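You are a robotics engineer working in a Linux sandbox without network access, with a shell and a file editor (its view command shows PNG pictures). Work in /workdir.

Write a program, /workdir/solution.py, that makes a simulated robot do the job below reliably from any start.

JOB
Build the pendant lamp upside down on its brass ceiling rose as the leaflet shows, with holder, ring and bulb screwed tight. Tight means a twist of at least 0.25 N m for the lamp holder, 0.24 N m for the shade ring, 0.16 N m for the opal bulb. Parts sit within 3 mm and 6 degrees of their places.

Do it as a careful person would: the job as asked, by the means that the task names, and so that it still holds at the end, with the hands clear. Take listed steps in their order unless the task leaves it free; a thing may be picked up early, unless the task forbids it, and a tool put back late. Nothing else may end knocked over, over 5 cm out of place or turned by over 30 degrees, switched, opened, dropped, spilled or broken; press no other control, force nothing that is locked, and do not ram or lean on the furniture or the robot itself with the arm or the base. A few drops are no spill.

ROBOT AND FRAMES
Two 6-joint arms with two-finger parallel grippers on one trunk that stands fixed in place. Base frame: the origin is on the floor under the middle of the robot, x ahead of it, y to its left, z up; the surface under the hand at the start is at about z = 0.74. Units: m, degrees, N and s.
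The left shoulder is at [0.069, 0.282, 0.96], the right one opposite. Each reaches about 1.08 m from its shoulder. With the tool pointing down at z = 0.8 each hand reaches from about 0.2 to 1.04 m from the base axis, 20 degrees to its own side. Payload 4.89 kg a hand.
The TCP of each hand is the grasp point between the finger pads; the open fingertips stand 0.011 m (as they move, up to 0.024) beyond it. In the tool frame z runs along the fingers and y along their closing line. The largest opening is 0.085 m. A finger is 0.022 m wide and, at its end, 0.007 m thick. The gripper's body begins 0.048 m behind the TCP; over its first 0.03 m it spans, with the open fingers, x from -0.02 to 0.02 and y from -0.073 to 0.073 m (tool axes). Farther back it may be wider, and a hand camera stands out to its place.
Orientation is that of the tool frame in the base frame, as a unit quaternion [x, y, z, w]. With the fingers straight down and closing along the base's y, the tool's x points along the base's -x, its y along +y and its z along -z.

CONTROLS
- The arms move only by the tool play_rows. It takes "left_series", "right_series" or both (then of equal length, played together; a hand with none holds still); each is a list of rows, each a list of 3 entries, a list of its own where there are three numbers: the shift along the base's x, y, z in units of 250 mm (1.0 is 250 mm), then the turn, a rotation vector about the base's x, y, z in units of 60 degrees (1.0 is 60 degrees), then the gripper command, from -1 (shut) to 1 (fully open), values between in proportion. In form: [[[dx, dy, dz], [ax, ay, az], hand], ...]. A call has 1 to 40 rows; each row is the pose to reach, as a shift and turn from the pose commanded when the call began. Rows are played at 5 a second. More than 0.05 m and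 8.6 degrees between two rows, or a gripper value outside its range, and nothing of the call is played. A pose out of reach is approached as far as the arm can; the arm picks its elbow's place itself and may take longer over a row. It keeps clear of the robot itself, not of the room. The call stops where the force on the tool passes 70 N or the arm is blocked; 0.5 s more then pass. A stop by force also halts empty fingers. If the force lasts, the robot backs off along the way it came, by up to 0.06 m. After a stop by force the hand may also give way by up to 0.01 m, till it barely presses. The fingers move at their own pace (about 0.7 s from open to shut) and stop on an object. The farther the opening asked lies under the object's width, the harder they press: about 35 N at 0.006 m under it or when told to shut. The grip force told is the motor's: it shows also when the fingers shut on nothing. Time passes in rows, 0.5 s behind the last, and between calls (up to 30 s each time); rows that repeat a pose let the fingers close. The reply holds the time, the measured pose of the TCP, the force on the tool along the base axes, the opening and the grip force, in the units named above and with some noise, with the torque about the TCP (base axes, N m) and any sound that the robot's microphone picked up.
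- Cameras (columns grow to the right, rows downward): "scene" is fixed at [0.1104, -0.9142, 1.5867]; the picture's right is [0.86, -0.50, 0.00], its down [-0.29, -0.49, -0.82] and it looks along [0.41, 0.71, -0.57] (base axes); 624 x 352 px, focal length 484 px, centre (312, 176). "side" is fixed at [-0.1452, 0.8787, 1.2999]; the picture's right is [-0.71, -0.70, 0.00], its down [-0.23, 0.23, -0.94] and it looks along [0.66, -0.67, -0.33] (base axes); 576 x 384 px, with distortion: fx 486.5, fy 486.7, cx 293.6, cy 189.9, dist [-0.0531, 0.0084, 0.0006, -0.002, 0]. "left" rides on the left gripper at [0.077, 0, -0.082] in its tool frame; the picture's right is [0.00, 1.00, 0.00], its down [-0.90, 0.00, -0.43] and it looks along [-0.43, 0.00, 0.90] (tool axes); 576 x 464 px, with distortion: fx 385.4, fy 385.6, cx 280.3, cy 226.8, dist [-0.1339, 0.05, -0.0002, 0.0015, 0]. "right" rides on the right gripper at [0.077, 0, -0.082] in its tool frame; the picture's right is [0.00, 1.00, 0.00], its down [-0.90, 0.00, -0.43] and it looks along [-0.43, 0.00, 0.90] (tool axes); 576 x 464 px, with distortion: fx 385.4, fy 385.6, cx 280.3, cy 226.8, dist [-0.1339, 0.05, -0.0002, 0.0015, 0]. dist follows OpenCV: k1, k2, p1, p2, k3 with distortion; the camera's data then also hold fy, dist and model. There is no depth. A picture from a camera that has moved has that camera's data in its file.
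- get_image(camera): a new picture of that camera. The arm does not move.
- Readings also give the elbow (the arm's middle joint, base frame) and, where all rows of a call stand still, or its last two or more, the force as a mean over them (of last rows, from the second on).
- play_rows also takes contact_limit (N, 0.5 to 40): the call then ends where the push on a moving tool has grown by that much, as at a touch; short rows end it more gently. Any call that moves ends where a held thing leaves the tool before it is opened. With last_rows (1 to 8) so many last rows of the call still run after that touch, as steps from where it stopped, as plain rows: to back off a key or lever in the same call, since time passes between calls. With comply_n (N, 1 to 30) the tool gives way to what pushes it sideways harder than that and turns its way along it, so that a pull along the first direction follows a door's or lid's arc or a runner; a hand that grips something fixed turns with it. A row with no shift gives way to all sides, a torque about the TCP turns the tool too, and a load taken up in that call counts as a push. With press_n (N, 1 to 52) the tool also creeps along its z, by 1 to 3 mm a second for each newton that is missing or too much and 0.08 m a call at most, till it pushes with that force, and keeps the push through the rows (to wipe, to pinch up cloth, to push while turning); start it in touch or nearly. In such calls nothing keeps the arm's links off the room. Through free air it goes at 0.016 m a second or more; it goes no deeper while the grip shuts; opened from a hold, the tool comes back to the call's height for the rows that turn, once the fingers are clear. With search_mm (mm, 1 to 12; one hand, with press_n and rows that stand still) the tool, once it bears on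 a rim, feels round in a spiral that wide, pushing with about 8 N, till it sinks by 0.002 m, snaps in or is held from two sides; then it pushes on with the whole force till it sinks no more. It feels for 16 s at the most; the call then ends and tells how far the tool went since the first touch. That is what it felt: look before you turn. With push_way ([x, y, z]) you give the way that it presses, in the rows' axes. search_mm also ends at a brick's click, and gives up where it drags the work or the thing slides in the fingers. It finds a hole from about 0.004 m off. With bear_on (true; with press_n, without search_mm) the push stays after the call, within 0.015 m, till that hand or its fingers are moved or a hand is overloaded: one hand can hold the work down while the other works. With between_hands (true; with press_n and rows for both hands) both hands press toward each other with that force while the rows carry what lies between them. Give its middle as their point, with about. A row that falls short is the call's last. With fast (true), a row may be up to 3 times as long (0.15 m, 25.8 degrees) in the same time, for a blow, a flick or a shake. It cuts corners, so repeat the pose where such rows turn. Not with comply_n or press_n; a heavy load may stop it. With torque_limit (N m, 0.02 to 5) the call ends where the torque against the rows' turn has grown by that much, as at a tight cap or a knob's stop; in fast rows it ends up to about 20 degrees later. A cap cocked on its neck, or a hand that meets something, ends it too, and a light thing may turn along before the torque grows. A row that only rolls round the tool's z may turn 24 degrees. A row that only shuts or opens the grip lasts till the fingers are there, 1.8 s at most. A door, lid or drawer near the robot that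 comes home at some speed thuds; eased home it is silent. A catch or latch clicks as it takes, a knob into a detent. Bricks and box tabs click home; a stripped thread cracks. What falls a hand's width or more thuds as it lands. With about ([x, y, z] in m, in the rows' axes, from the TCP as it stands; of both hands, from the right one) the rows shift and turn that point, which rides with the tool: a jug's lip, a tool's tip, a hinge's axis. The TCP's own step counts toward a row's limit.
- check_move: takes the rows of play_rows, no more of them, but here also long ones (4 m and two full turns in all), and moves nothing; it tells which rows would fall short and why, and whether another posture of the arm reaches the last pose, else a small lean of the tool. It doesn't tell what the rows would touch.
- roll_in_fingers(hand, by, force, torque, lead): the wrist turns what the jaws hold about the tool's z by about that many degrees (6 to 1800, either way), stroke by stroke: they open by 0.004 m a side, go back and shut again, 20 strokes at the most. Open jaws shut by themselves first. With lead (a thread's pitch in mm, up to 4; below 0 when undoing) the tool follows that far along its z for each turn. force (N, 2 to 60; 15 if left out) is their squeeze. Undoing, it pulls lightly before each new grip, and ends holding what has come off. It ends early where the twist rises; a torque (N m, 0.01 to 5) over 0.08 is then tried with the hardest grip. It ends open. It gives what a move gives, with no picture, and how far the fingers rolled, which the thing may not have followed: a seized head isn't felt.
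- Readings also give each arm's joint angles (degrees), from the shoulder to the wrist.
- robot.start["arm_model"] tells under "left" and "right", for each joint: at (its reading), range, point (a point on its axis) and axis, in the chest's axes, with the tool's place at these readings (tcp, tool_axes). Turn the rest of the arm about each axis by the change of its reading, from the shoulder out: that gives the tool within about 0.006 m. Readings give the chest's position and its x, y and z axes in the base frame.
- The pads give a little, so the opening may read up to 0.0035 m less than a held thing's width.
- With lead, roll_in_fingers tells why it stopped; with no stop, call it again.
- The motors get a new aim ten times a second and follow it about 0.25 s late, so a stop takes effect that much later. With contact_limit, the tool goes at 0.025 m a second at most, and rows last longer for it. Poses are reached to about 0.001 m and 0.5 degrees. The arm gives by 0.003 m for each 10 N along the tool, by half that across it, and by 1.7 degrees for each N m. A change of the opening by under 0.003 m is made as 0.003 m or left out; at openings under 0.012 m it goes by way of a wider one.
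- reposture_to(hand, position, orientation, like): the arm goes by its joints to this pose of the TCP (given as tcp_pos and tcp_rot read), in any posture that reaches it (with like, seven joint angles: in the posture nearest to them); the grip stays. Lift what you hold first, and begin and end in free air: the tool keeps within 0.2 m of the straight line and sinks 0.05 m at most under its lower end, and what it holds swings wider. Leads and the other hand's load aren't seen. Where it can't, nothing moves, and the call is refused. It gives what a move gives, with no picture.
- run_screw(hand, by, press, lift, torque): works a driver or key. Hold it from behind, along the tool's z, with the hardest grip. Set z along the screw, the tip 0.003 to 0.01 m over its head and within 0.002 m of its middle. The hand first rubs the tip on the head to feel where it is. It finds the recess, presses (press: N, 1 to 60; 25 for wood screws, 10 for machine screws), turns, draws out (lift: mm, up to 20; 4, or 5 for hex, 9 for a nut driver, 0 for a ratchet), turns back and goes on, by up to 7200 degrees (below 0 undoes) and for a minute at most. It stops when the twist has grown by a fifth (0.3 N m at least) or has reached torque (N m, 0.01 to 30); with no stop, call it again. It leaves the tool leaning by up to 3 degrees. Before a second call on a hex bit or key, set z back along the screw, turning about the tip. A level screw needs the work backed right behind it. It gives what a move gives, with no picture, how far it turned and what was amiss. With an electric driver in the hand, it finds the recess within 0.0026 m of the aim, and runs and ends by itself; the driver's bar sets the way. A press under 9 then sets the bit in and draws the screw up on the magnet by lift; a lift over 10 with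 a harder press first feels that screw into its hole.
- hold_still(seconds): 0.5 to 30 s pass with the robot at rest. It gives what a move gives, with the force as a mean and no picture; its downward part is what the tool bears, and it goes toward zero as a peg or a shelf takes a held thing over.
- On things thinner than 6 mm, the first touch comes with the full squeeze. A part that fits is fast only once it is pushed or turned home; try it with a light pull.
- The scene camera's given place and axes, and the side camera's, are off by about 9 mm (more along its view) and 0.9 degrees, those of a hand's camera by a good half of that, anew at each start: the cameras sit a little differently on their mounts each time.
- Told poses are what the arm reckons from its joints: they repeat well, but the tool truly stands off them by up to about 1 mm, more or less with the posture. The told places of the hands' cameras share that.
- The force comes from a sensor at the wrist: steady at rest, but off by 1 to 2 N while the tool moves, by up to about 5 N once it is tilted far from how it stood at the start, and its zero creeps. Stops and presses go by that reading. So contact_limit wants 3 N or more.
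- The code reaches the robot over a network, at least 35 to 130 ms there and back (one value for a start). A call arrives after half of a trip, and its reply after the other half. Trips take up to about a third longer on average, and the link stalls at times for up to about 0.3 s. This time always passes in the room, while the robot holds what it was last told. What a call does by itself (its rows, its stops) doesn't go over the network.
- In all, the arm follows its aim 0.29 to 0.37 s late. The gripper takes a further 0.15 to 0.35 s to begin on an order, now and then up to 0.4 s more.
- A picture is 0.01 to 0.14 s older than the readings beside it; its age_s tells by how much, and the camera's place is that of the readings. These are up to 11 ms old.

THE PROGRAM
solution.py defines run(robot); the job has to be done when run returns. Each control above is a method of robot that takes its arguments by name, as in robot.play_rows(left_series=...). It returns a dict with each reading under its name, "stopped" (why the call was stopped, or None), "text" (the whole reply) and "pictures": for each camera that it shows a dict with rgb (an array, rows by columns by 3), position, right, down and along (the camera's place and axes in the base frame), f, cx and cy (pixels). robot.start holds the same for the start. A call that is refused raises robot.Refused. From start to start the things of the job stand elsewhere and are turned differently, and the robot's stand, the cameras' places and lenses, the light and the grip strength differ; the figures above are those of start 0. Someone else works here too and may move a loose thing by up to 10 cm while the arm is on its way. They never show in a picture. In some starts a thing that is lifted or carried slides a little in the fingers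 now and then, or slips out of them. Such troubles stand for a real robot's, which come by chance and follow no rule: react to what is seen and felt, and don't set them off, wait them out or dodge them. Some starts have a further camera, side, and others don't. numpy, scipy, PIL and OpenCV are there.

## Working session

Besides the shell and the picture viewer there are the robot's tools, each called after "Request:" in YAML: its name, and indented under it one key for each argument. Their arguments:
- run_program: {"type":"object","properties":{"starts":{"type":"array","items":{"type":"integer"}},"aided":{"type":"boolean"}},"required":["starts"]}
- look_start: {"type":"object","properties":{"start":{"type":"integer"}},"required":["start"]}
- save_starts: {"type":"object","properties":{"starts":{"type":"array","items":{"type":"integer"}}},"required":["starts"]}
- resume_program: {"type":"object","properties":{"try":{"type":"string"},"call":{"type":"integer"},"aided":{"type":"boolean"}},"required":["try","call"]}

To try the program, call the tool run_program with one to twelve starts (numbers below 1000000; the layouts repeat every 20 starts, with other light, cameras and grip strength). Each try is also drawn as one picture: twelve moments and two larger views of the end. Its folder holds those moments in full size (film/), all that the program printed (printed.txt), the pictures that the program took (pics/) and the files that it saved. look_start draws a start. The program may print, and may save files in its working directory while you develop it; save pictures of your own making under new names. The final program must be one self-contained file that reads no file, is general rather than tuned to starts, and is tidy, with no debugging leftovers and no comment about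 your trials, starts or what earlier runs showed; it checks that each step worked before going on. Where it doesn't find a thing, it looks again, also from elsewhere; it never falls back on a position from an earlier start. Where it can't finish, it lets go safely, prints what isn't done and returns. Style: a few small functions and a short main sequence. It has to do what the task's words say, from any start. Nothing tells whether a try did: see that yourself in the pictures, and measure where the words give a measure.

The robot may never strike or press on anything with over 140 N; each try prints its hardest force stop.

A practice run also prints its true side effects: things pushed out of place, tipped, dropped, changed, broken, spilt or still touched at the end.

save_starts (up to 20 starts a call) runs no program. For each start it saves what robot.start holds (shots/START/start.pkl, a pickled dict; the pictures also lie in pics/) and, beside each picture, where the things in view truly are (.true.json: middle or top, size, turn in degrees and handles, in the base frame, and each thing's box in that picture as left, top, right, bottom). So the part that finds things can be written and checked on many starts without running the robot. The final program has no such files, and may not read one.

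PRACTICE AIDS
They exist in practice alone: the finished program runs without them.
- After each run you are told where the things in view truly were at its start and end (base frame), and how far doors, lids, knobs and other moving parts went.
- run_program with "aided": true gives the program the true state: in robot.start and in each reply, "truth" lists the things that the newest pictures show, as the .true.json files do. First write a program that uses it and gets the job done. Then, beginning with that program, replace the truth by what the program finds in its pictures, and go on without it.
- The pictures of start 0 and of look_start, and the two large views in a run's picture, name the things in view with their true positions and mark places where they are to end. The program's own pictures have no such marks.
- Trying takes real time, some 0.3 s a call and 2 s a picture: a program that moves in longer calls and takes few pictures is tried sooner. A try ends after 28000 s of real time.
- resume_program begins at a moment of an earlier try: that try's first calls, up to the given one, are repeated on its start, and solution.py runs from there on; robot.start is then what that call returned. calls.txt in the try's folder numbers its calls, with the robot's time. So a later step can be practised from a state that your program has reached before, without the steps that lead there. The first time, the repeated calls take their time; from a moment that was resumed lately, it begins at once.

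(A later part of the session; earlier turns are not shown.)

```bash
cd /workdir && cat src/c_arm.py
```

```text
class Trouble(Exception):
    """A step didn't work."""


def need(condition, complaint):
    if not condition:
        raise Trouble(complaint)


def hand_balls(gap):
    """Centres and radii of balls that fill the hand, in the tool's frame."""
    pad, tip = gap / 2, tip_reach(gap)
    finger = [(x, pad + 0.004, tip - z, 0.0045 + z / 12) for x in (-0.007, 0.007) for z in (0.004, 0.014, 0.026)]
    finger += [(0, pad + 0.02, tip - 0.058, 0.019), (0, 0.054, -0.072, 0.019)]
    trunk = [(0, 0, -0.07, 0.022), (0.082, 0, -0.098, 0.022), (-0.045, 0, -0.1, 0.022)]
    return np.r_[finger, np.multiply(finger, [1, -1, 1, 1]), trunk, [(0, 0, z, 0.042) for z in (-0.13, -0.165, -0.2, -0.242)]]


class Arm:
    """One arm, moved by absolute poses of its TCP. What it holds is a part in the tool's frame."""

    def __init__(self, robot, side):
        self.robot, self.side, self.sign = robot, side, 1 if side == "left" else -1
        self.mount, self.grey, self.held = np.zeros(6), None, None
        self.note(robot.start)
        self.aim, self.aim_rot, self.opening = self.pos, self.rot, self.gap
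        self.shoulder = np.add(robot.start["arm_model"][side]["point"][0], robot.start["chest position"])
        self.home = self.shoulder + [0.42, 0.06 * self.sign, 0.12]

    def note(self, reply):
        def reading(name):
            return np.array(reply[f"{self.side}_{name}"], float)
        self.reply = reply
        self.pos, self.rot = reading("tcp_pos"), Rot.from_quat(reading("tcp_rot"))
        self.force, self.torque = reading("wrist_force"), reading("ft_torque")
        self.gap, self.squeeze = float(reading("finger_gap")), float(reading("grip_force"))
        self.wrist = self.sign * reading("joint angles")[-1]

    def wrist_joint(self, pos, rot):
        """For a pose: the first wrist joint's place from the shoulder, its axis, and the link from it to the hand."""
        ahead = rot.apply(UP)
        centre = pos - 0.242 * ahead - self.shoulder
        bearing = np.arctan2(centre[1], centre[0]) + self.sign * np.arcsin(0.133 / max(apart(centre, 0), 0.14))
        across = np.array([-np.sin(bearing), np.cos(bearing), 0])
        link = unit(np.cross(ahead, across))
        return centre - 0.1 * link, across, link

    def posture(self, pos, rot):
        """How far a pose stretches the two long links, and how far it turns the wrist to the left."""
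        (joint, across, link), (back, _, ahead) = self.wrist_joint(pos, rot), rot.as_matrix().T
        return np.linalg.norm(np.cross(joint, across)), np.degrees(np.arctan2(np.cross(link, back) @ ahead, -link @ back))

    def crowding(self, tree, pos, rot, gap):
        """How near the hand and wrist, as a set of balls, come to the table and to the points in this tree."""
        joint, across, _ = self.wrist_joint(pos, rot)
        balls = hand_balls(gap)
        centres = np.r_[pos + rot.apply(balls[:, :3]), self.shoulder + joint + self.sign * np.outer([0, 0.07, 0.14], across)]
        radii = np.r_[balls[:, 3], [0.045] * 3]
        room = np.minimum(tree.query(centres)[0], np.where(radii > 0.01, centres[:, 2] - TABLE, 1)) - radii
        return np.sum(40 * np.maximum(0.012 + radii / 2 - room, 0) + 1000 * np.maximum(0.002 + radii / 8 - room, 0))

    def strain(self, pos, rot):
        """How awkward a pose is; 100 and more where it is out of reach."""
        stretch, wrist = self.posture(pos, rot)
        return stretch + 100 * max(stretch - 0.785, 0) + (wrist / 120) ** 2 + 100 * (stretch > 0.808 or abs(wrist) > 168)

    def in_reach(self, pos, rot):
        """This place, drawn toward the shoulder as far as need be."""
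        inward = unit(at_height(self.shoulder - pos, 0))
        return pos + inward * 1.1 * max(self.posture(pos, rot)[0] - 0.8, 0)

    def play(self, steps, **options):
        """Plays (shift, turn in degrees) rows from the aimed pose; tells whether all were played."""
        grip = float(np.clip(self.opening / 0.0425 - 1, -1, 1))
        rows = [[(shift / 0.25).tolist(), (spin / 60).tolist(), grip] for shift, spin in steps]
        self.note(self.robot.play_rows(**{f"{self.side}_series": rows}, **options))
        self.aim, self.aim_rot = self.aim + steps[-1][0], Rot.from_rotvec(steps[-1][1], degrees=True) * self.aim_rot
        strayed = np.linalg.norm(self.aim - self.pos) > 1.5 * MM or (self.aim_rot * self.rot.inv()).magnitude() > 0.02
        if self.reply["stopped"] or (strayed and np.linalg.norm(self.force) < 3):
            self.aim, self.aim_rot = self.pos, self.rot
        elif "press_n" in options:
            self.aim = self.pos - UP * (1 + 0.3 * self.force[2]) * MM
        return not self.reply["stopped"]

    def go(self, pos, rot=None, speed=0.2, **options):
        """Goes straight to a pose. With a contact limit, it tells whether it went all the way."""
        rot = self.aim_rot if rot is None else rot
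        while True:
            shift, spin = pos - self.aim, (rot * self.aim_rot.inv()).as_rotvec(degrees=True)
            count = int(max(np.linalg.norm(shift) / speed, np.linalg.norm(spin) / 40) * 5) + 1
            done = self.play([(shift * i / count, spin * i / count) for i in range(1, min(count, 40) + 1)], **options)
            need(done or options, f"the {self.side} arm {self.reply['stopped']}")
            if count <= 40 or not done:
                return done

    def rise(self, z):
        """Goes up to a height, straight as far as the arm reaches."""
        heights = np.linspace(self.aim[2], z, int(abs(z - self.aim[2]) / 0.025) + 2)[1:]
        if z > self.aim[2] + MM:
            way = [(self.in_reach(at_height(self.aim, height), self.aim_rot) - self.aim, np.zeros(3)) for height in heights]
            need(self.play(way), f"the {self.side} arm {self.reply['stopped']}")

    def settle(self, pos, rot):
        """Goes to a pose and takes out what the joints' friction leaves."""
        self.go(pos, rot, speed=0.08)
        for _ in range(3):
            if apart(pos, self.pos) < 0.25 * MM:
                break
            self.go(self.aim + 0.8 * at_height(pos - self.pos, 0))
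        need(apart(pos, self.pos) < 2.5 * MM, f"the {self.side} arm falls short")

    def touch_down(self, z):
        """Lowers the TCP toward a height till it meets something; tells whether it got there."""
        return self.go(at_height(self.aim, z), speed=0.015, contact_limit=4)

    def spin(self, degrees, pace=20, **options):
        """Turns the tool to the left about its own axis."""
        count, axis = int(abs(degrees) / pace) + 1, -self.aim_rot.apply(UP)
        return self.play([(np.zeros(3), axis * degrees * i / count) for i in range(1, count + 1)], **options)

    def stay(self, rows=1, **options):
        return self.play([(np.zeros(3), np.zeros(3))] * rows, **options)

    def open(self, opening):
        self.opening, self.held = opening, None
        self.stay()
        self.aim, self.aim_rot = self.pos, self.rot

    def shut_on(self, kind):
        """Shuts the fingers on a part, on the bulb no harder than need be, and waits till they press."""
        for opening in PARTS[kind].width - np.array([4.5, 7.6, 10.7]) * MM if kind == "bulb" else (0, 0):
            self.opening = opening
            self.stay()
            self.stay(3)
            if self.squeeze > 13:
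                break
        need(self.grips(kind), f"the fingers didn't get hold of the {kind}")

    def grips(self, kind):
        return self.squeeze > 8 and self.gap > 1.5 * MM and abs(self.gap - PARTS[kind].width) < 5 * MM

    def load(self):
        """What it holds, in the base frame."""
        return self.held.moved(self.pos, self.rot, np.zeros(3))

    def look(self):
        picture = self.robot.get_image(camera=self.side)["pictures"][self.side]
        view = View(picture, self.pos, self.gap, self.mount, self.grey)
        self.grey = view.grey
        return view


def obstacles(bodies):
    """A search tree of points on these parts and in the space under them."""
    points = cloud(bodies)
    points = np.vstack([points - UP * drop for drop in np.arange(0, 0.17, 0.006)])
    return cKDTree(np.unique(np.round(points[points[:, 2] > TABLE] / (2 * MM)), axis=0) * 2 * MM)
```

```bash
cd /workdir && cat src/a_shapes.py src/b_view.py; cat tools/dev.py tools/x_drop.py tools/ed.py
```

```text
"""Builds the pendant lamp upside down on its ceiling rose."""
from collections import namedtuple
from itertools import permutations, product

import cv2
import numpy as np
from scipy.optimize import least_squares
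from scipy.spatial import cKDTree
from scipy.spatial.transform import Rotation as Rot

MM = 0.001
TABLE = 0.74
X, Y, UP = np.eye(3)
DOWN = Rot.from_quat([0, 1, 0, 0])
CAMERA_AT = np.array([0.077, 0, -0.081])
CAMERA_AXES = np.array([[0, 1, 0], [-0.9027, 0, -0.4303], [-0.4303, 0, 0.9027]]).T

# Half sections of the turned parts in mm: radius, height, and 1 where the corner shows as a line
# (-1 where it runs round a square).
SECTIONS = {name: np.array(corners, float) for name, corners in {
    "rose": [(0, 0, 0), (54.6, 0.5, 0), (55.1, 11.7, 1), (45, 15, 0), (33, 17.5, 0), (22, 19, 1),
             (20.1, 21.9, 1), (4.8, 22, 0), (4.8, 97.6, 0), (4.3, 99, 1), (0, 99, 0)],
    "collar": [(5.5, 0, 0), (18, 0.7, 0), (18, 15, 0), (17.2, 16, 1), (5.9, 16, 0), (5.3, 15, 1)],
    "sleeve": [(5.4, 0, 0), (14, 0.8, 0), (14, 33.3, 1), (13.3, 34, 0), (5.9, 34, 0), (5.3, 33.3, 1)],
    "spacer": [(5.3, 0, 0), (11.4, 0.7, 0), (11.5, 12.9, 0), (10.4, 14, 0), (6.2, 14, 0), (5.2, 13, 1)],
    "gallery": [(6, 0, 0), (27, 0, 0), (29, 2, 0), (29.1, 20, 1), (27, 20, 1), (27, 3, 0), (6.3, 3, 1)],
    "holder": [(0, 0, 0), (18.6, 1, 0), (18.6, 20.7, 0), (28, 20.7, 0), (28.1, 24.8, 1), (19.6, 25, 0),
               (19.6, 53.5, 0), (17.6, 56, 0), (14.5, 56, 0), (13.4, 54.8, 1), (13.4, 35.5, 0),
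               (3.8, 35.5, 1), (0, 35.5, 0)],
    "ring": [(20.4, 0, 0), (26, 0.6, 0), (25.9, 14.6, 1), (23, 15, 0), (20.2, 14.2, 1)],
    "gasket": [(20.5, 0, 0), (27.7, 0.2, 0), (27.9, 3.9, 1), (20.2, 3.9, 1)],
    "shade": [(20.5, 0, 0), (40, 0, 0), (58, 6, 0), (73.6, 16.1, 0), (78.8, 27.1, 0), (80.3, 48, 1),
              (76.8, 48, 1), (75.5, 30, 0), (69, 18, 0), (56, 9, 0), (40, 3.7, 0), (20.5, 3.7, 1)],
    "bulb": [(0, 0, 0), (10, 0, 0), (12.6, 0.9, 0), (13.1, 19.6, 1), (13.7, 20, 0), (14.7, 25.2, 0),
             (22.3, 40.5, 0), (23.9, 51.5, 0), (20.3, 63, 0), (12, 71.3, 0), (0, 74.2, 0)],
    "block": [(13.4, 0, 0), (40, 0, -1), (40, 24, -1), (13.5, 24, 1)],
    "board": [(0, 0, 0), (55, 0, 0), (55, 4, 0), (0, 4, 0)],
    "bar": [(0, 0, 0), *((8.5, z, 0) for z in range(0, 77, 4)), (0, 76, 0)],
}.items()}

# How a part is held: the width between the pads, and how high and how far off its axis the fingertips are.
# Its rests are the tilts of its axis, each with the height of its foot, in which it may lie about.
Part = namedtuple("Part", "colour width tips off_axis rests")
PARTS = {
    "rose": Part("brass", 0.0096, 0.060, 0, [(0, 0)]),
    "collar": Part("brass", 0.036, 0.008, 0, [(0, 0), (90, 0.018), (25, 0.009)]),
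    "sleeve": Part("walnut", 0.028, 0.012, 0, [(0, 0), (90, 0.014), (65, 0.014)]),
    "spacer": Part("black", 0.023, 0.004, 0, [(0, 0), (90, 0.0115), (20, 0.012)]),
    "gallery": Part("brass", 0.058, 0.005, 0, [(0, 0), (180, 0.02), (90, 0.029), (20, 0.01), (160, 0.029)]),
    "holder": Part("black", 0.039, 0.031, 0, [(0, 0), (180, 0.056), (106.5, 0.034), (64.5, 0.0164)]),
    "gasket": Part("white", 0.008, -0.001, 0.0235, [(0, 0.015), (0, 0), (20, 0.013), (10, 0.004)]),
    "shade": Part("green", 0.0035, 0.030, 0.0773, [(0, 0), (12, 0.009)]),
    "ring": Part("brass", 0.052, 0.006, 0, [(0, 0), (90, 0.026), (25, 0.011)]),
    "bulb": Part("white", 0.0478, 0.035, 0, [(77.4, 0.0128), (0, 0.004)]),
    "block": Part("oak", 0.06, 0.03, 0, [(0, 0)]),
}
REVERSIBLE = ("collar", "sleeve", "spacer", "ring")

# The leaflet's steps. Heights over the table: the mouth that the part's foot has to pass, where the foot
# comes to rest when lowered, and its seat. Then the least twist of a screwed part, how far the hand may lean,
# and the part by which the lamp can be shifted beforehand.
Step = namedtuple("Step", "kind mouth rest seat twist lean handle", defaults=(0, 40, None))
STEPS = [
    Step("collar", 0.099, 0.022, 0.022, handle="rose"),
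    Step("sleeve", 0.099, 0.038, 0.038),
    Step("spacer", 0.099, 0.072, 0.072),
    Step("gallery", 0.099, 0.086, 0.086),
    Step("holder", 0.099, 0.0936, 0.089, twist=0.25),
    Step("gasket", 0.145, 0.146, 0.114),
    Step("shade", 0.145, 0.118, 0.118, handle="holder"),
    Step("gasket", 0.145, 0.146, 0.122, lean=20, handle="holder"),
    Step("ring", 0.145, 0.137, 0.126, twist=0.24, handle="holder"),
    Step("bulb", 0.145, 0.138, 0.127, twist=0.16, handle="ring"),
]
INTO_BLOCK = Step("bulb", 0.024, 0.008, 0.004, lean=70)


def unit(v):
    return v / (np.linalg.norm(v, axis=-1, keepdims=True) + 1e-12)


def turn(axis, degrees):
    return Rot.from_rotvec(unit(np.asarray(axis, float)) * degrees, degrees=True)


def apart(a, b):
    """Distance between two places as seen from above."""
    return np.linalg.norm((np.asarray(a) - b)[..., :2], axis=-1)


def at_height(place, z):
    return np.array([place[0], place[1], z])


def tip_reach(gap):
    """How far the fingertips stand beyond the TCP at this opening."""
    return np.sqrt(0.057 ** 2 - (gap / 2 - 0.006) ** 2) - 0.033


def section_raster(section):
    raster = np.zeros((440, 360), np.uint8)
    cv2.fillPoly(raster, [np.round(section[:, :2] * 4 + [4, 8]).astype(np.int32)], 1)
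    raster[:, :4] = raster[:, 4:5]
    return cv2.erode(raster, np.ones((3, 3), np.uint8)) > 0


RASTERS = {name: section_raster(section) for name, section in SECTIONS.items()}


class Body:
    """A turned part: the middle of its foot and the direction of its axis."""

    def __init__(self, kind, foot, axis=UP):
        self.kind, self.foot, self.axis = kind, np.array(foot, float), unit(np.array(axis, float))
        self.radius, self.height = SECTIONS[kind][:, :2].max(0) * MM
        self.middle = self.along(self.height / 2)
        self.tilt = np.degrees(np.arccos(np.clip(self.axis[2], -1, 1)))
        side = unit(np.cross([0.001, 1, 0.002], self.axis))
        self.frame = np.c_[side, np.cross(self.axis, side), self.axis]
        self.support, self.score, self.view = 0.0, 0.0, None

    def along(self, height):
        return self.foot + self.axis * height

    def moved(self, shift, spin=Rot.identity(), pivot=None):
        pivot = self.middle if pivot is None else pivot
        return Body(self.kind, pivot + shift + spin.apply(self.foot - pivot), spin.apply(self.axis))

    def flipped(self):
        return Body(self.kind, self.along(self.height), -self.axis)

    def contains(self, points):
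        local = (points - self.foot) @ self.frame * 4 / MM
        rows = np.clip(local[..., 2] + 8.5, 0, 439).astype(int)
        return RASTERS[self.kind][rows, np.minimum(np.hypot(local[..., 0], local[..., 1]) + 4.5, 359).astype(int)]

    def rings(self, count=24):
        """Points round every corner of the section; of the bulb, round its glass alone."""
        angle = np.linspace(0, 2 * np.pi, count, endpoint=False)
        r, z, line = SECTIONS[self.kind].T[:, :, None] * MM
        r = np.where(line < 0, r / np.maximum(abs(np.cos(angle)), abs(np.sin(angle))), r)
        z = np.maximum(z, 0.02) if self.kind == "bulb" else z
        return self.foot + np.stack([r * np.cos(angle), r * np.sin(angle), z + 0 * angle], -1) @ self.frame.T

    def skin(self, count=24):
        """Points round the middle of every face."""
        rings = self.rings(count)
        return (rings + np.roll(rings, 1, 0)) / 2

    def outline(self, eye):
        """Points and tangents of the lines that the part shows toward the eye, hidden ones included."""
        local = (eye - self.foot) @ self.frame / MM
        away, bearing = np.hypot(*local[:2]), np.arctan2(local[1], local[0])
        section = SECTIONS[self.kind]
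        steps = np.roll(section, -1, 0) - section

        def faces(i, angle):
            return steps[i, 1] * (away * np.cos(angle - bearing) - section[i, 0]) > steps[i, 0] * (local[2] - section[i, 1])

        found = []
        for i, ((r, z, line), (dr, dz, _)) in enumerate(zip(section, steps)):
            if line < 0:
                continue
            angle = np.linspace(0, 2 * np.pi, int(20 + 3 * r), endpoint=False)
            before, after = faces(i - 1, angle), faces(i, angle)
            found += [(r, z, a, 0, 0, 1) for a in angle[(before != after) | (before & (line > 0))] if r > 0]
            grazing = (dr * (local[2] - z) / dz + r) / away if dz else 2
            if abs(grazing) < 1 and r + r + dr > 0:
                count = max(1, int(np.hypot(dr, dz) / 2))
                found += [(r + t * dr, z + t * dz, bearing + side * np.arccos(grazing), dr, dz, 0)
                          for t in (np.arange(count) + 0.5) / count for side in (1, -1)]
        r, z, angle, dr, dz, around = np.array(found).T
        c, s = np.cos(angle), np.sin(angle)
        points = self.foot + np.c_[r * c, r * s, z] * MM @ self.frame.T
        return points, unit(np.c_[dr * c - around * s, dr * s + around * c, dz]) @ self.frame.T


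def resting(kind, floor=TABLE):
    """For each of a part's rests a list of the part in it, pointing all ways."""
    return [[Body(kind, UP * (floor + z), (turn(UP, yaw) * turn(Y, tilt)).apply(UP))
             for yaw in range(0, 360, 20 if tilt % 180 else 360)] for tilt, z in PARTS[kind].rests]


def cloud(bodies):
    return np.vstack([points.reshape(-1, 3) for body in bodies for points in (body.rings(64), body.skin(64), body.foot)])


class View:
    """A picture of a hand camera. The mount is the camera's shift and turn from its told place."""

    def __init__(self, picture, tcp, gap, mount, grey=None):
        self.picture, self.tcp, self.gap = picture, np.array(tcp), gap
        self.told = Rot.from_matrix(np.c_[picture["right"], picture["down"], picture["along"]]).as_matrix()
        self.tool = Rot.from_matrix(self.told @ CAMERA_AXES.T)
        self.set_mount(mount)
        self.tones = cv2.GaussianBlur(np.sqrt(picture["rgb"].astype(np.float32) + 4), (0, 0), 0.8)
        self.slopes = np.stack(np.gradient(self.tones, axis=(1, 0)), -1)
        self.open = self.past_fingers(1.2 * MM if mount.any() else 7 * MM)
        self.grey = np.median(self.tones[self.open], axis=0) if grey is None else grey
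        self.colours = self.sort_colours()

    def set_mount(self, mount):
        self.axes = self.told @ Rot.from_rotvec(mount[3:]).as_matrix()
        self.eye = self.tcp + self.tool.apply(CAMERA_AT) + self.told @ mount[:3]

    def sort_colours(self):
        """A mask for each material, by its colour against the table's grey."""
        red, green, blue = np.moveaxis(2 * np.log(self.tones / self.grey), 2, 0)
        light, ruddy, yellow = (red + green + blue) / 3, red - green, green - blue
        cold = ruddy < -0.14
        warm = ~cold & ((ruddy + yellow > 0.28) | (yellow > 0.2))
        dusk = cv2.blur(np.clip(light, -0.8, 0) * self.open, (101, 101)).clip(-0.3)
        masks = {"green": cold, "brass": warm & (yellow > 1.85 * ruddy),
                 "oak": warm & (yellow < 1.85 * ruddy) & (light > -0.7),
                 "walnut": warm & (yellow < 1.25 * ruddy) & (light < -0.15),
                 "black": ~warm & ~cold & (light < -0.55), "white": ~warm & ~cold & (light > 0.28 + dusk)}
        return {name: mask & self.open for name, mask in masks.items()}

    def past_fingers(self, margin):
        """The mask of the pixels that the gripper doesn't hide."""
        mask = np.ones(self.tones.shape[:2], np.uint8)
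        pad, tip = self.gap / 2 - margin, tip_reach(self.gap) + margin
        finger = (0.011, [(pad, tip), (pad + 0.013 + 2 * margin, tip), (pad, tip - 0.04), (pad + 0.019 + 2 * margin, tip - 0.04)])
        links = (0.016, [(pad + 0.001, tip - 0.039), (pad + 0.034 + 2 * margin, tip - 0.043), (0.075, -0.05), (min(pad + 0.001, 0.02), -0.05)])
        for side in (1, -1):
            for half, corners in (finger, links):
                box = [(x, side * y, z) for y, z in corners for x in (half + margin, -half - margin)]
                pixels = self.project(self.tcp + self.tool.apply(box)).astype(np.int32)
                cv2.fillConvexPoly(mask, cv2.convexHull(pixels), 0)
        mask[:3] = mask[-3:] = mask[:, :3] = mask[:, -3:] = 0
        return mask > 0

    def project(self, points):
        p = self.picture
        local = (points - self.eye) @ self.axes
        x, y = np.moveaxis(local[..., :2] / np.maximum(local[..., 2:], 0.005), -1, 0)
        k1, k2, p1, p2, k3 = p.get("dist", np.zeros(5))
        r = np.minimum(x * x + y * y, 1.5)
        gain = 1 + r * (k1 + r * (k2 + r * k3))
        u = x * gain + 2 * p1 * x * y + p2 * (r + 2 * x * x)
        v = y * gain + p1 * (r + 2 * y * y) + 2 * p2 * x * y
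        return np.stack([u * p["f"] + p["cx"], v * p.get("fy", p["f"]) + p["cy"]], -1)

    def nudge(self, point, pixels):
        """The level shift that moves a point by so many pixels."""
        rates = (self.project(point + MM * np.array([X, Y])) - self.project(point)) / MM
        return np.r_[np.linalg.lstsq(rates.T, pixels, rcond=None)[0], 0]

    def ground(self, pixel, z):
        """The place at this height that a pixel shows."""
        p = self.picture
        ray = self.axes @ [(pixel[0] - p["cx"]) / p["f"], (pixel[1] - p["cy"]) / p["f"], 1]
        place = self.eye + ray * (z - self.eye[2]) / min(ray[2], -0.1)
        return place + self.nudge(place, pixel - self.project(place))

    def shadow(self, body):
        """The mask of the pixels that a part covers."""
        mask, rings = np.zeros(self.open.shape, np.uint8), np.round(self.project(body.rings()) * 8).astype(np.int32)
        quads = np.stack([rings, np.roll(rings, 1, 0), np.roll(rings, (1, 1), (0, 1)), np.roll(rings, 1, 1)], 2)
        for quad in quads.reshape(-1, 4, 2):
            cv2.fillConvexPoly(mask, quad, 1, shift=3)
        return (mask > 0) & self.open

    def shows(self, body):
        """The share of a part that lies in the picture, clear of the fingers."""
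        return read(self.open, self.project(body.rings())).mean()

    def sees(self, points, solids):
        """Which points are hidden neither by the gripper nor by these parts."""
        rays = points[:, None] + unit(self.eye - points)[:, None] * np.r_[1:30:0.7, 30:160:1.5][:, None] * MM
        seen = read(self.open, self.project(points))
        for solid in solids:
            seen[seen] = ~solid.contains(rays[seen]).any(1)
        return seen

    def paint(self, body, others=()):
        """The share of a part's visible faces that has its colour."""
        skin = body.skin()
        pixels = self.project(skin)
        areas = abs(np.linalg.det(np.stack([pixels - self.project(body.rings()), pixels - np.roll(pixels, 1, 1)], -1)))
        areas *= self.sees(skin.reshape(-1, 3), [body, *others]).reshape(areas.shape)
        return (areas * read(self.colours[PARTS[body.kind].colour], pixels)).sum() / max(areas.sum(), 1)

    def lines(self, body, others=()):
        """The visible points of a part's outline, their pixels, and the outline's normals there."""
        points, tangents = body.outline(self.eye)
< truncated lines 287-293 >
... likeliest edge lies, and a weight for it."""
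        if not len(pixels):
            return np.zeros(0), np.zeros(0)
        offsets = np.arange(-width - 1, width + 1.01, 0.25)
        spots = (pixels[:, None] + normals[:, None] * offsets[:, None]).astype(np.float32)
        tones = cv2.remap(self.tones, spots[..., 0], spots[..., 1], cv2.INTER_CUBIC, borderMode=cv2.BORDER_REPLICATE)
        rise = np.linalg.norm(tones[:, 4:] - tones[:, :-4], axis=2)
        before, here, after, offsets = rise[:, :-2], rise[:, 1:-1], rise[:, 2:], offsets[3:-3]
        peaks = (here >= before) & (here > after)
        best = np.arange(len(pixels)), (peaks * here * np.exp(-(offsets / width) ** 2)).argmax(1)
        fine = 0.125 * (before - after)[best] / np.minimum((before - 2 * here + after)[best], -1e-6)
        return offsets[best[1]] + fine * peaks[best], np.clip(here[best] / 0.4 - 0.25, 0, 1) * peaks[best]

    def pull(self, points, normals, pivot):
        """Pixels along the normals for each unit of shift and of turn about the pivot."""
        rates = (self.project(points[:, None] + 1e-5 * np.eye(3)) - self.project(points)[:, None]) / 1e-5
        across = (rates * normals[:, None]).sum(2)
        return np.c_[across, np.cross(points - pivot, across)]


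def read(image, pixels):
    """The image's values at these pixels, or at the nearest of its border."""
    columns = np.clip(pixels[..., 0] + 0.5, 0, image.shape[1] - 1).astype(int)
    return image[np.clip(pixels[..., 1] + 0.5, 0, image.shape[0] - 1).astype(int), columns]


def freedoms(shifts=(), turns=()):
    """Ways in which a part may be off, one to a row, each as long as is likely (m, degrees)."""
    return np.array([np.r_[s, 0, 0, 0] for s in shifts] + [np.r_[0, 0, 0, np.radians(t)] for t in turns])


def slide(view, body, first, second, others=()):
    """Shifts a part by up to these two vectors to where its outline best meets the picture's edges."""
    points, pixels, normals = view.lines(body, others)
    if len(points) < 10:
        return body
    keep = slice(None, None, 1 + len(points) // 150)
    moves = [view.project(points[keep] + way) - pixels[keep] for way in (first, second)]
    counts = [2 * int(min(np.linalg.norm(m, axis=1).mean() / 1.3, 22)) + 3 for m in moves]
    a, b = (g.ravel() for g in np.meshgrid(*[np.linspace(-1, 1, n) for n in counts]))
    slopes = read(view.slopes, pixels[keep] + a[:, None, None] * moves[0] + b[:, None, None] * moves[1])
    across, along = (np.linalg.norm(np.einsum("gpcd,pd->gpc", slopes, n), axis=2)
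                     for n in (normals[keep], normals[keep, ::-1] * [1, -1]))
    best = np.tanh(np.maximum(across - along, 0) / 0.7).mean(1).argmax()
    return body.moved(a[best] * first + b[best] * second)


def fit(view, body, ways, others=()):
    """Moves a part in the given ways onto the edges; its support is the share of its outline found."""
    widths = (3, 2, 1.5, 1.5)
    if body.kind == "shade":  # so large that the least tilt shows
        ways, widths = np.r_[ways, freedoms([UP * MM], [X, Y])], (8, 5, 3, 2, 1.5)
    total, support = np.zeros(len(ways)), 0.0
    for width in widths:
        points, pixels, normals = view.lines(body, others)
        if len(points) < 20:
            return body.moved(0)
        rates, step = view.pull(points, normals, body.middle) @ ways.T, 0 * total
        offsets, strength = view.edges(pixels, normals, width)
        for _ in range(4):
            weighted = rates.T * strength / (1 + ((offsets - rates @ step) / (0.3 * width)) ** 2)
            step = np.linalg.solve(weighted @ rates + np.eye(len(ways)), weighted @ offsets - total)
        total, twist = total + step, step @ ways
        body = body.moved(twist[:3], Rot.from_rotvec(twist[3:]))
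        support = np.mean(strength * (abs(offsets - rates @ step) < 0.9))
    body.support, body.view = support, view
    return body


def overlap(a, b):
    return np.count_nonzero(a & b) / max(np.count_nonzero(a | b), 1)


def cover(view, body, centre):
    """Shifts a part, level, till the middle of its shadow lies on a pixel."""
    body = body.moved(view.ground(centre, body.middle[2]) - body.middle)
    for _ in range(2):
        sums = cv2.moments(view.shadow(body).view(np.uint8))
        if sums["m00"]:
            body = body.moved(view.nudge(body.middle, centre - np.array([sums["m10"], sums["m01"]]) / sums["m00"]))
    return body


def refine(view, body, reach, others=()):
    """A resting part, moved level onto its edges in the picture."""
    new = fit(view, slide(view, body, X * reach, Y * reach, others), freedoms([X * 0.01, Y * 0.01], [UP * 10]), others)
    level = Body(body.kind, at_height(new.foot, body.foot[2]), body.axis if body.tilt < 1 else new.axis)
    level.support, level.view = new.support, view
    return level


def refine_freely(view, body, reach, others=()):
    """The same, but at any height and slant if that fits clearly better: a fallen part may lean on something."""
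    free = level = refine(view, body, reach, others)
    for _ in range(0 if body.kind in ("rose", "block") else 3):
        free = fit(view, free, freedoms(np.eye(3) * 5 * MM, np.eye(3) * 3), others)
    differs = abs(free.middle[2] - level.middle[2]) > 2.5 * MM or free.axis @ level.axis < 0.993
    return free if differs and free.support > level.support + 0.1 and cloud([free])[:, 2].min() > TABLE - 6 * MM else level


def unexplained(view, colour, things):
    """The mask of a colour, without what these things account for."""
    known = np.zeros(view.open.shape, np.uint8)
    for thing in sorted(things, key=lambda thing: thing.foot[2]):
        known[view.shadow(thing)] = PARTS[thing.kind].colour == colour
    return view.colours[colour] & (cv2.dilate(known, np.ones((5, 5))) == 0)


def sightings(view, poses, others=(), improve=refine):
    """The patches of a part's colour that have its shape too, as parts scored by how well they match."""
    colour = unexplained(view, PARTS[poses[0].kind].colour, others)
    _, labels, stats, centres = cv2.connectedComponentsWithStats(colour.view(np.uint8))
    for label in np.flatnonzero(stats[1:, 4] > 60) + 1:
        place = view.ground(centres[label], poses[0].middle[2])
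        across = np.ptp(view.project(poses[0].moved(place - poses[0].middle).rings()), axis=(0, 1)).max()
        if not 0.55 < stats[label, 2:4].max() / across < 1.6:
            continue
        patch = labels == label
        body = max((cover(view, pose, centres[label]) for pose in poses), key=lambda b: overlap(view.shadow(b), patch))
        if overlap(view.shadow(body), patch) > 0.25:
            body = improve(view, body, min(body.radius / 2, 0.014), others)
            body.score = body.support * np.sqrt(overlap(view.shadow(body), patch)) * view.shows(body)
            yield body


def landmarks(views, shapes, *details):
    """The sightings in these pictures in groups, one for each thing, the surest first."""
    groups = []
    for body in sorted((b for view in views for poses in shapes for b in sightings(view, poses, *details)), key=lambda b: -b.score):
        near = [group for group in groups if apart(group[0].middle, body.middle) < max(group[0].radius, 0.025)]
        if body.score > 0.3 and not near:
            groups.append([body])
        elif body.score > 0.3 and near[0][0].kind == body.kind:
            near[0].append(body)
    return groups


def solve_mount(views, groups):
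    """The camera's mount with which each thing shows at one place from all sides, the things, and the usual miss."""
    seen = [(i, b.view, b.along(0.015), b.view.project(b.along(0.015))) for i, group in enumerate(groups) for b in group]

    def misses(guess):
        for view in views:
            view.set_mount(guess[:6])
        places = guess[6:].reshape(-1, 2)
        pixels = [view.project(at_height(places[i], point[2])) - pixel for i, view, point, pixel in seen]
        return np.concatenate([guess[:6] * 30] + pixels)

    first = np.concatenate([np.zeros(6)] + [group[0].foot[:2] for group in groups])
    best = least_squares(misses, first, loss="soft_l1", f_scale=0.3, x_scale=MM).x
    things = [group[0].moved(at_height(place - group[0].foot[:2], 0)) for group, place in zip(groups, best[6:].reshape(-1, 2))]
    return best[:6], things, np.percentile(abs(misses(best)), 80)


def calibrate(views):
    """The mount from the things in these pictures, or None where they don't agree on one."""
    shapes = [resting(kind)[0] for kind in PARTS if kind not in ("bulb", "gasket")]
    groups = [group for group in landmarks(views, shapes) if group[0].score > 0.6]
    for reach in (4 * MM, 2 * MM, 0):
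        if not groups:
            return None
        mount, things, miss = solve_mount(views, groups)
        if reach:
            groups = [[refine(view, thing, reach) for view in views if view.shows(thing) > 0.6] for thing in things]
            groups = list(filter(None, ([body for body in group if body.support > 0.6] for group in groups)))
    return mount if miss < 0.7 and len({body.view for group in groups for body in group}) >= len(views) - 1 else None



# ---------------------------------------------------------------- development aids
import pickle, time, functools, builtins
np.set_printoptions(suppress=True, precision=4, linewidth=200)
LOG, TRACE, NOW = [], [], [0]
def say(*a): TRACE.append(f'{NOW[0]:.0f} '+' '.join(str(x) for x in a))
def print(*a): say('PRINT', *a); builtins.print(*[str(x)[:110] for x in a])
_look = Arm.look
def _logged_look(self):
    gi = self.robot.get_image; box = {}
    class Spy:
        @staticmethod
        def get_image(camera): box.update(gi(camera=camera)); return box
    real, self.robot = self.robot, Spy
    try: v = _look(self)
    finally: self.robot = real
    v.n = len(LOG)
    LOG.append(dict(picture=v.picture, tcp=v.tcp, gap=v.gap, mount=self.mount.copy(), grey=v.grey, side=self.side, t=self.reply['t'], bodies=[], truth=box.get('truth')))
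    say('  look', v.n)
    return v
Arm.look = _logged_look
def mark(v, *bodies):
    if hasattr(v, 'n'): LOG[v.n]['bodies'] += [(b.kind, b.foot, b.axis, b.support) for b in bodies if b is not None]
def state(a):
    return ' '.join(str(x) for x in (a.side[0], (a.pos*1000).round(1), 'tilt', round(float(np.degrees(np.arccos(min(1,-a.rot.apply(UP)[2])))),1), 'F', a.force, 'T', a.torque[2], 'gap', round(a.gap*1000, 1), a.squeeze, 'w', a.wrist, (a.reply['stopped'] or '').replace('stopped in row','stop').replace(' hand)',')')[:120], extra(a.reply)))
def show(a, tag=''): say(tag, state(a))
def extra(r):
    return ' | '.join(l for l in r['text'].split('\n') if not l.startswith(('left_', 'right_', 't:', 'chest', 'stopped')) and 'joints allow' not in l)[:200]
_play = Arm.play; CALLS = [0]
def _logged_play(self, steps, **o):
    r = _play(self, steps, **o); NOW[0] = self.reply['t']; CALLS[0] += 1
    say('    play', CALLS[0]+len(LOG), ','.join(f'{k[:5]}={v}' for k, v in o.items()), state(self)); return r
Arm.play = _logged_play
Body.__repr__ = lambda b: f"<{b.kind} {((b.foot-UP*TABLE)*1000).round(1)}" + (f" ax {b.axis.round(2)}" if b.tilt > .01 else '') + f" s{b.support:.2f}>"
Arm.__repr__ = lambda a: a.side
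def wrap(name, after=None):
    f = globals().get(name)
    if f is None: return
    @functools.wraps(f)
    def g(*a, **k):
        if after is None: say('>>', name, *[x.kind if isinstance(x, Step) else x for x in a if isinstance(x, (str, Step, Arm))])
        r = f(*a, **k)
        if after: after(r, *a)
        return r
    globals()[name] = g
for n in 'get_bearings tip_up pick insert screw tighten press_home fit_part stand_bulb find_rose take_hold set_down find_stack retire free_hands'.split(): wrap(n)
wrap('recognise', lambda r, v, b, o: (mark(v, r or b), say('  recognise', r, r and round(v.paint(r, o), 2))))
wrap('check_hold', lambda r, a, v, o: (mark(v, r), say('  hold', r, round(180 - a.held.tilt))))
wrap('follow', lambda r, v, s, o=(): (mark(v, *s), say('  follow', r, s[0])))
wrap('measure', lambda r, v, lamp, st: (r and mark(v, r), LOG[v.n].update(inspect=STEPS.index(st), lamp=lamp[0].foot), say('  measure', r, r and round(v.paint(r, lamp), 2))))
wrap('calibrate', lambda r, v: say('  mount', None if r is None else (r*1000).round(1)))
wrap('building_site', lambda r, b: say('  site', ((r-b.lamp[0].foot)*1000).round(), b.lamp[0], {x.kind: int(apart(x.middle, b.lamp[0].foot)*1000) for x in b.loose}))
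wrap('plan_grasp', lambda r, b, body, g: say('  plan', body, r[1], 'cost', round(r[0], 1), (r[3]*DOWN.inv()).as_euler('ZYX', degrees=True).round(), np.round(r[1].posture(r[2], r[3]), 2)))
_run = run
def run(robot):
    t0 = time.process_time()
    try:
        _run(robot)
    finally:
        say('cpu', round(time.process_time()-t0))
        for e in LOG: e['picture'] = dict(e['picture'], rgb=cv2.imencode('.png', e['picture']['rgb'])[1])
        pickle.dump(LOG, open('log.pkl', 'wb')); open('trace.txt', 'w').write('\n'.join(TRACE)+'\n')


# practice only: lets chosen parts fall once while they are carried, to exercise the recovery
_plain_play = Arm.play; _todo = {}; _rng = [None]; _cur = [None]
_plain_insert = insert
def insert(bench, arm, stack, step):
    _cur[0] = STEPS.index(step) if step in STEPS else -1
    try: return _plain_insert(bench, arm, stack, step)
    finally: _cur[0] = None
def _dropping_play(self, steps, **o):
    if _rng[0] is None:
        _rng[0] = np.random.default_rng(int(abs(self.robot.start['left_tcp_pos'][0])*1e5))
    if self.held is not None and _cur[0] in DROP and apart(steps[-1][0], 0) > 0.06:
        lo, hi = DROP.pop(_cur[0]); k = self.held.kind; real = self.robot; first = int(_rng[0].uniform(lo, hi) * len(steps)); key = f'{self.side}_series'
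        class Spy:
            @staticmethod
            def play_rows(**a):
                for row in a[key][first:]: row[2] = min(1.0, (PARTS[k].width + 0.012) / 0.0425 - 1)
                return real.play_rows(**a)
        self.robot = Spy
        try: _plain_play(self, steps[:first + 5], **o)
        finally: self.robot = real
        raise Trouble('test drop ' + k)
    return _plain_play(self, steps, **o)
Arm.play = _dropping_play
DROP = {5: (0, .3), 7: (.3, .7), 8: (.3, .7)}
import re
class F:
    def __init__(s,k): import glob; s.p=glob.glob(f'/workdir/src/{k}_*.py')[0] if len(k)==1 else '/workdir/'+k; s.s=open(s.p).read()
    def swap(s,name,new):
        m=re.search(r'^def '+name+r'\(.*?(?=^def |^class |\Z)',s.s,re.S|re.M); assert m,name
        s.s=s.s[:m.start()]+(new.strip('\n')+'\n\n\n' if new else '')+s.s[m.end():]; return s.save()
    def method(s,name,new):
        m=re.search(r'^    def '+name+r'\(.*?(?=\n\n    def |\n\n\n)',s.s,re.S|re.M); assert m,name
        s.s=s.s[:m.start()]+new.strip('\n')+s.s[m.end():]; return s.save()
    def rep(s,a,b):
        assert a in s.s,a
        s.s=s.s.replace(a,b); return s.save()
    def save(s):
        open(s.p,'w').write(s.s.rstrip('\n')+('\n' if '/d_' in s.p or 'tools' in s.p else '\n\n\n')); return s
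```

```bash
cd /workdir && cat tools/gp.py; python3 tools/gp.py '03*' | cut -c1-220 | tail -50; ls; ls tries 2>/dev/null | tail -20
```

```text
# low gasket picks and their outcome
import glob,re,sys
for f in sorted(sum((glob.glob(f'/workdir/runs/{g}/trace.txt') for g in sys.argv[1:]),[])):
    T=open(f).read().split('\n')
    for i,l in enumerate(T):
        m=re.search(r'recognise <gasket \[ *\S+ +\S+ +([-\d.]+) *\]( ax \[.*\])?',l)
        if not m or float(m[1])>8 or 'plan' in T[i+1]: continue
        j=next((j for j in range(i,len(T)) if 'conta=4' in T[j]),None)
        if j is None: continue
        o=[]
        for x in T[j:j+6]:
            k=re.search(r' ([\d.]+) *\] tilt (\S+) F \[.* (\S+) *\] T \S+ gap (\S+) \S+ w \S+ (stop)?',x)
            if not k: o.append('FAIL' if 'PRINT' in x else 'ok'); break
            o.append(f"{k[1]} F{k[3]} g{k[4]}{'*' if k[5] else ''}"); tilt=k[2]
        print(f[14:25],m[1],'t'+tilt,' | '.join(o))
033_start60 7.7 t14.3 771.6 F2.3 g18.8 | 771.4 F2.6 g9.3 | 771.4 F2.4 g9.3 | 830.6 F-0.4 g9.3 | ok
033_start60 4.2 t0.6 769.3 F0.8 g18.8* | 769.5 F0.8 g9.9 | 769.5 F0.8 g9.9 | 829.5 F-1.2 g9.9 | ok
033_start61 4.3 t1.1 768.8 F1.8 g19.1* | 769. F1.9 g9.9 | 769. F1.2 g9.9 | 828.4 F0.4 g9.9 | ok
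033_start62 4. t10.1 770. F4.1 g19.1 | 769.9 F3.8 g9.7 | 769.9 F4.4 g9.7 | 827.9 F0. g9.7 | ok
033_start62 0. t0.1 763.8 F2. g18.7 | 763.9 F3.7 g9.9 | 763.9 F3.6 g9.9 | 823.8 F-0.2 g9.9 | ok
033_start64 7.4 t15.1 771.7 F3.1 g19.6 | 771.7 F3.3 g9.9 | 771.7 F3.5 g9.9 | 829.8 F-0.4 g9.9 | ok
033_start66 2.7 t6.8 766. F0.4 g19.2* | 766.2 F0.3 g10.0 | 766.2 F0.6 g10.0 | 790.5 F-0.8 g0.0* | FAIL
033_start66 1. t6.3 765.5 F0. g19.2* | FAIL
033_start66 1. t6.2 765.9 F0.7 g19.2* | FAIL
033_start66 1. t6.5 765.9 F0.4 g19.2* | FAIL
035_start62 4.2 t1.2 769.2 F1.6 g18.7* | 769.4 F1.1 g9.9 | 769.4 F1. g9.9 | 828.9 F0. g9.9 | ok
035_start62 -0.7 t0.6 765.4 F0.8 g18.5 | 767.8 F1.8 g0.0* | 767.8 F1. g0.0 | FAIL
035_start62 -0.7 t0.5 764. F0.6 g19.1 | 764.1 F0.3 g9.2 | 764.1 F0.5 g9.2 | 824.2 F0.3 g9.2 | ok
035_start62 0. t6.2 765. F2.2 g18.7 | 765.9 F4. g9.7 | 765.9 F3.8 g9.7 | 784.7 F0.6 g0.0* | FAIL
035_start62 -1.3 t2.8 765. F2.8 g18.7 | 764.8 F2.6 g9.2 | 764.8 F3.1 g9.2 | 824.2 F0.1 g9.2 | ok
035_start64 6. t0.8 769.6 F0.3 g18.7* | 769.7 F0.1 g9.9 | 769.7 F0.2 g9.9 | 829.7 F-0.7 g9.9 | ok
035_start64 1.5 t0.6 764.6 F0.1 g19.1 | 764.7 F0. g9.9 | 764.7 F0. g9.9 | 824. F-1. g9.9 | ok
035_start66 0.8 t2.9 768.9 F-0.3 g18.9 | 768.9 F-0.4 g0.0 | 768.9 F-0.3 g0.0 | FAIL
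035_start66 0.8 t2.7 764.9 F0.6 g18.9 | 764.8 F2.9 g10.0 | 764.8 F2.4 g10.0 | 824.5 F-0.6 g10.0 | ok
035_start66 0. t0.0 764.1 F0.1 g18.9 | 764.2 F0.2 g10.0 | 764.2 F0. g10.0 | 824.4 F-0.7 g10.0 | ok
__pycache__
dr.sh
last.sh
mk.sh
old
pics
runs
shots
solution.py
src
start0
tmp
tools
tr.sh
```

```bash
cd /workdir; grep -n "recognise <gasket" -A8 runs/035_start66/trace.txt | cut -c1-200 | sed -n 1,80p
```

```text
414:524   recognise <gasket [879.1 189.3  15. ] s0.94> 0.93
415-526     play 322  l [878.7 165.5 793.4] tilt 0.2 F [-0.5  0.6  0. ] T 0.0 gap 19.6 0.1 w 8.2  
416-527     play 323  l [878.8 165.7 793.6] tilt 0.2 F [-0.4  0.7  0. ] T 0.01 gap 19.6 0.0 w 8.2  
417-527     play 324  l [879.1 166.6 793.5] tilt 0.2 F [-0.3  0.5  0.1] T 0.01 gap 19.6 0.1 w 8.1  
418-528     play 325  l [879.3 165.1 793.2] tilt 0.3 F [-1.1  0.6 -0.1] T 0.01 gap 19.6 0.2 w 8.2  
419-530     play 326 conta=4 l [879.6 165.7 778. ] tilt 0.3 F [-0.4  0.7  0. ] T 0.0 gap 19.6 0.1 w 8.2  
420-532     play 327  l [879.6 165.7 778. ] tilt 0.3 F [-0.1  0.9  0.1] T -0.01 gap 10.0 24.6 w 8.2  
421-533     play 328  l [879.6 165.7 778. ] tilt 0.3 F [-0.1  0.7  0.3] T 0.01 gap 10.0 24.9 w 8.2  
422-534     play 329  l [879.3 165.6 838.3] tilt 0.2 F [-0.7  0.8 -0.5] T -0.02 gap 10.0 24.7 w 8.2  
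--
458:582   recognise <gasket [868.6 118.2   0.8] ax [-0.04 -0.03  1.  ] s0.85> 0.87
459-583     play 353  l [884.4 100.6 775. ] tilt 3.0 F [-0.2  0.8 -0.3] T -0.01 gap 18.9 0.0 w 57.9  
460-584     play 354  l [884.4 100.6 775.1] tilt 2.9 F [-0.4  0.6 -0.1] T 0.0 gap 18.9 0.1 w 57.9  
461-585     play 355  l [884.4 100.6 775. ] tilt 2.9 F [-0.1  0.7  0. ] T 0.0 gap 18.9 0.1 w 57.9  
462-586     play 356  l [884.4 100.6 775. ] tilt 2.9 F [-0.3  0.7 -0.1] T 0.0 gap 18.9 0.1 w 57.9  
463-587     play 357 conta=4 l [883.5 101.  768.9] tilt 2.9 F [-0.6  0.4 -0.3] T -0.01 gap 18.9 0.0 w 57.8  
464-588     play 358  l [883.5 101.  768.9] tilt 2.9 F [-0.5  0.6 -0.4] T -0.01 gap 0.0 20.5 w 57.9  
465-590     play 359  l [883.5 101.  768.9] tilt 2.9 F [-0.3  0.3 -0.3] T 0.0 gap 0.0 19.9 w 57.9  
466-590 PRINT Trouble: the fingers didn't get hold of the gasket.
--
493:626   recognise <gasket [869.1 118.7   0.8] ax [-0.04 -0.02  1.  ] s0.77> 0.87
494-628     play 376  l [890.6 111.9 780.3] tilt 3.1 F [-0.8  0.8  0.3] T 0.0 gap 18.9 0.0 w 87.3  
495-630     play 377 conta=4 l [891.3 111.6 764.9] tilt 3.1 F [-0.5  0.4  0.6] T -0.01 gap 18.9 0.0 w 87.3  
496-631     play 378  l [891.3 111.6 764.8] tilt 2.7 F [-1.2 -0.6  2.9] T 0.01 gap 10.0 25.0 w 87.2  
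497-632     play 379  l [891.3 111.6 764.8] tilt 2.7 F [-0.5  0.1  2.4] T 0.01 gap 10.0 24.6 w 87.2  
498-634     play 380  l [891.2 112.2 824.5] tilt 2.7 F [-0.6  0.8 -0.6] T -0.01 gap 10.0 25.0 w 87.2  
499-634 >> insert left gasket
500-636     play 381  l [891.  112.  933.7] tilt 2.7 F [-0.7  0.2 -1. ] T -0.02 gap 10.0 24.6 w 87.2  
501-640     play 382  l [617.5 130.  934.4] tilt 0.3 F [-0.2  0.4 -0.4] T 0.0 gap 10.0 24.8 w -4.5  
--
562:700   recognise <gasket [877.6 281.4  14.8] ax [-0.01 -0.    1.  ] s0.95> 0.93
563-702     play 425  l [877.4 304.4 790. ] tilt 0.4 F [-0.5  1.   0. ] T 0.0 gap 19.2 0.1 w -1.3  
564-702     play 426  l [877.4 304.5 790. ] tilt 0.4 F [-0.5  0.6  0. ] T 0.0 gap 19.2 0.0 w -1.3  
565-703     play 427  l [877.4 304.5 790. ] tilt 0.4 F [-0.4  1.   0.3] T 0.0 gap 19.2 0.0 w -1.3  
566-704     play 428  l [877.6 305.3 789.8] tilt 0.4 F [-0.6  0.8 -0.1] T 0.0 gap 19.2 0.0 w -1.3  
567-706     play 429 conta=4 l [877.3 305.3 777.6] tilt 0.4 F [-0.6  0.5  0.1] T 0.0 gap 19.2 0.0 w -1.3  
568-707     play 430  l [877.2 305.3 777.5] tilt 0.4 F [-0.8  0.5 -0.1] T 0.01 gap 10.0 24.4 w -1.3  
569-709     play 431  l [877.3 305.3 777.6] tilt 0.4 F [-0.9  0.6  0. ] T 0.0 gap 10.0 24.9 w -1.3  
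570-710     play 432  l [876.7 305.4 837. ] tilt 0.3 F [-0.4  0.3 -0.6] T -0.03 gap 10.0 25.1 w -1.3  
--
631:796   recognise <gasket [676.6 223.1   0. ] s0.89> 0.89
632-797     play 472  l [687.8 243.1 778.6] tilt 0.0 F [-0.4  0.6  0.2] T 0.01 gap 18.9 0.1 w -26.1  
633-798     play 473  l [689.1 243.8 778.6] tilt 0.0 F [-0.7  0.8  0.1] T 0.0 gap 18.9 0.0 w -26.2  
634-798     play 474  l [687.8 243.4 778.5] tilt 0.1 F [-0.7  0.6 -0.2] T 0.0 gap 18.9 0.0 w -26.1  
635-799     play 475  l [689.1 243.7 778.5] tilt 0.0 F [-0.7  0.6 -0.1] T -0.01 gap 18.9 0.1 w -26.1  
636-801     play 476 conta=4 l [688.1 244.1 764.1] tilt 0.0 F [-0.2  0.4  0.1] T 0.01 gap 18.9 0.1 w -26.2  
637-802     play 477  l [688.2 244.  764.2] tilt 0.0 F [-0.3  0.5  0.2] T 0.01 gap 10.0 24.6 w -26.2  
638-804     play 478  l [688.2 244.  764.2] tilt 0.0 F [-0.4  0.5  0. ] T 0.0 gap 10.0 24.4 w -26.2  
639-806     play 479  l [688.6 243.5 824.4] tilt 0.0 F [-0.3  0.7 -0.7] T 0.0 gap 10.0 25.2 w -26.1  
```

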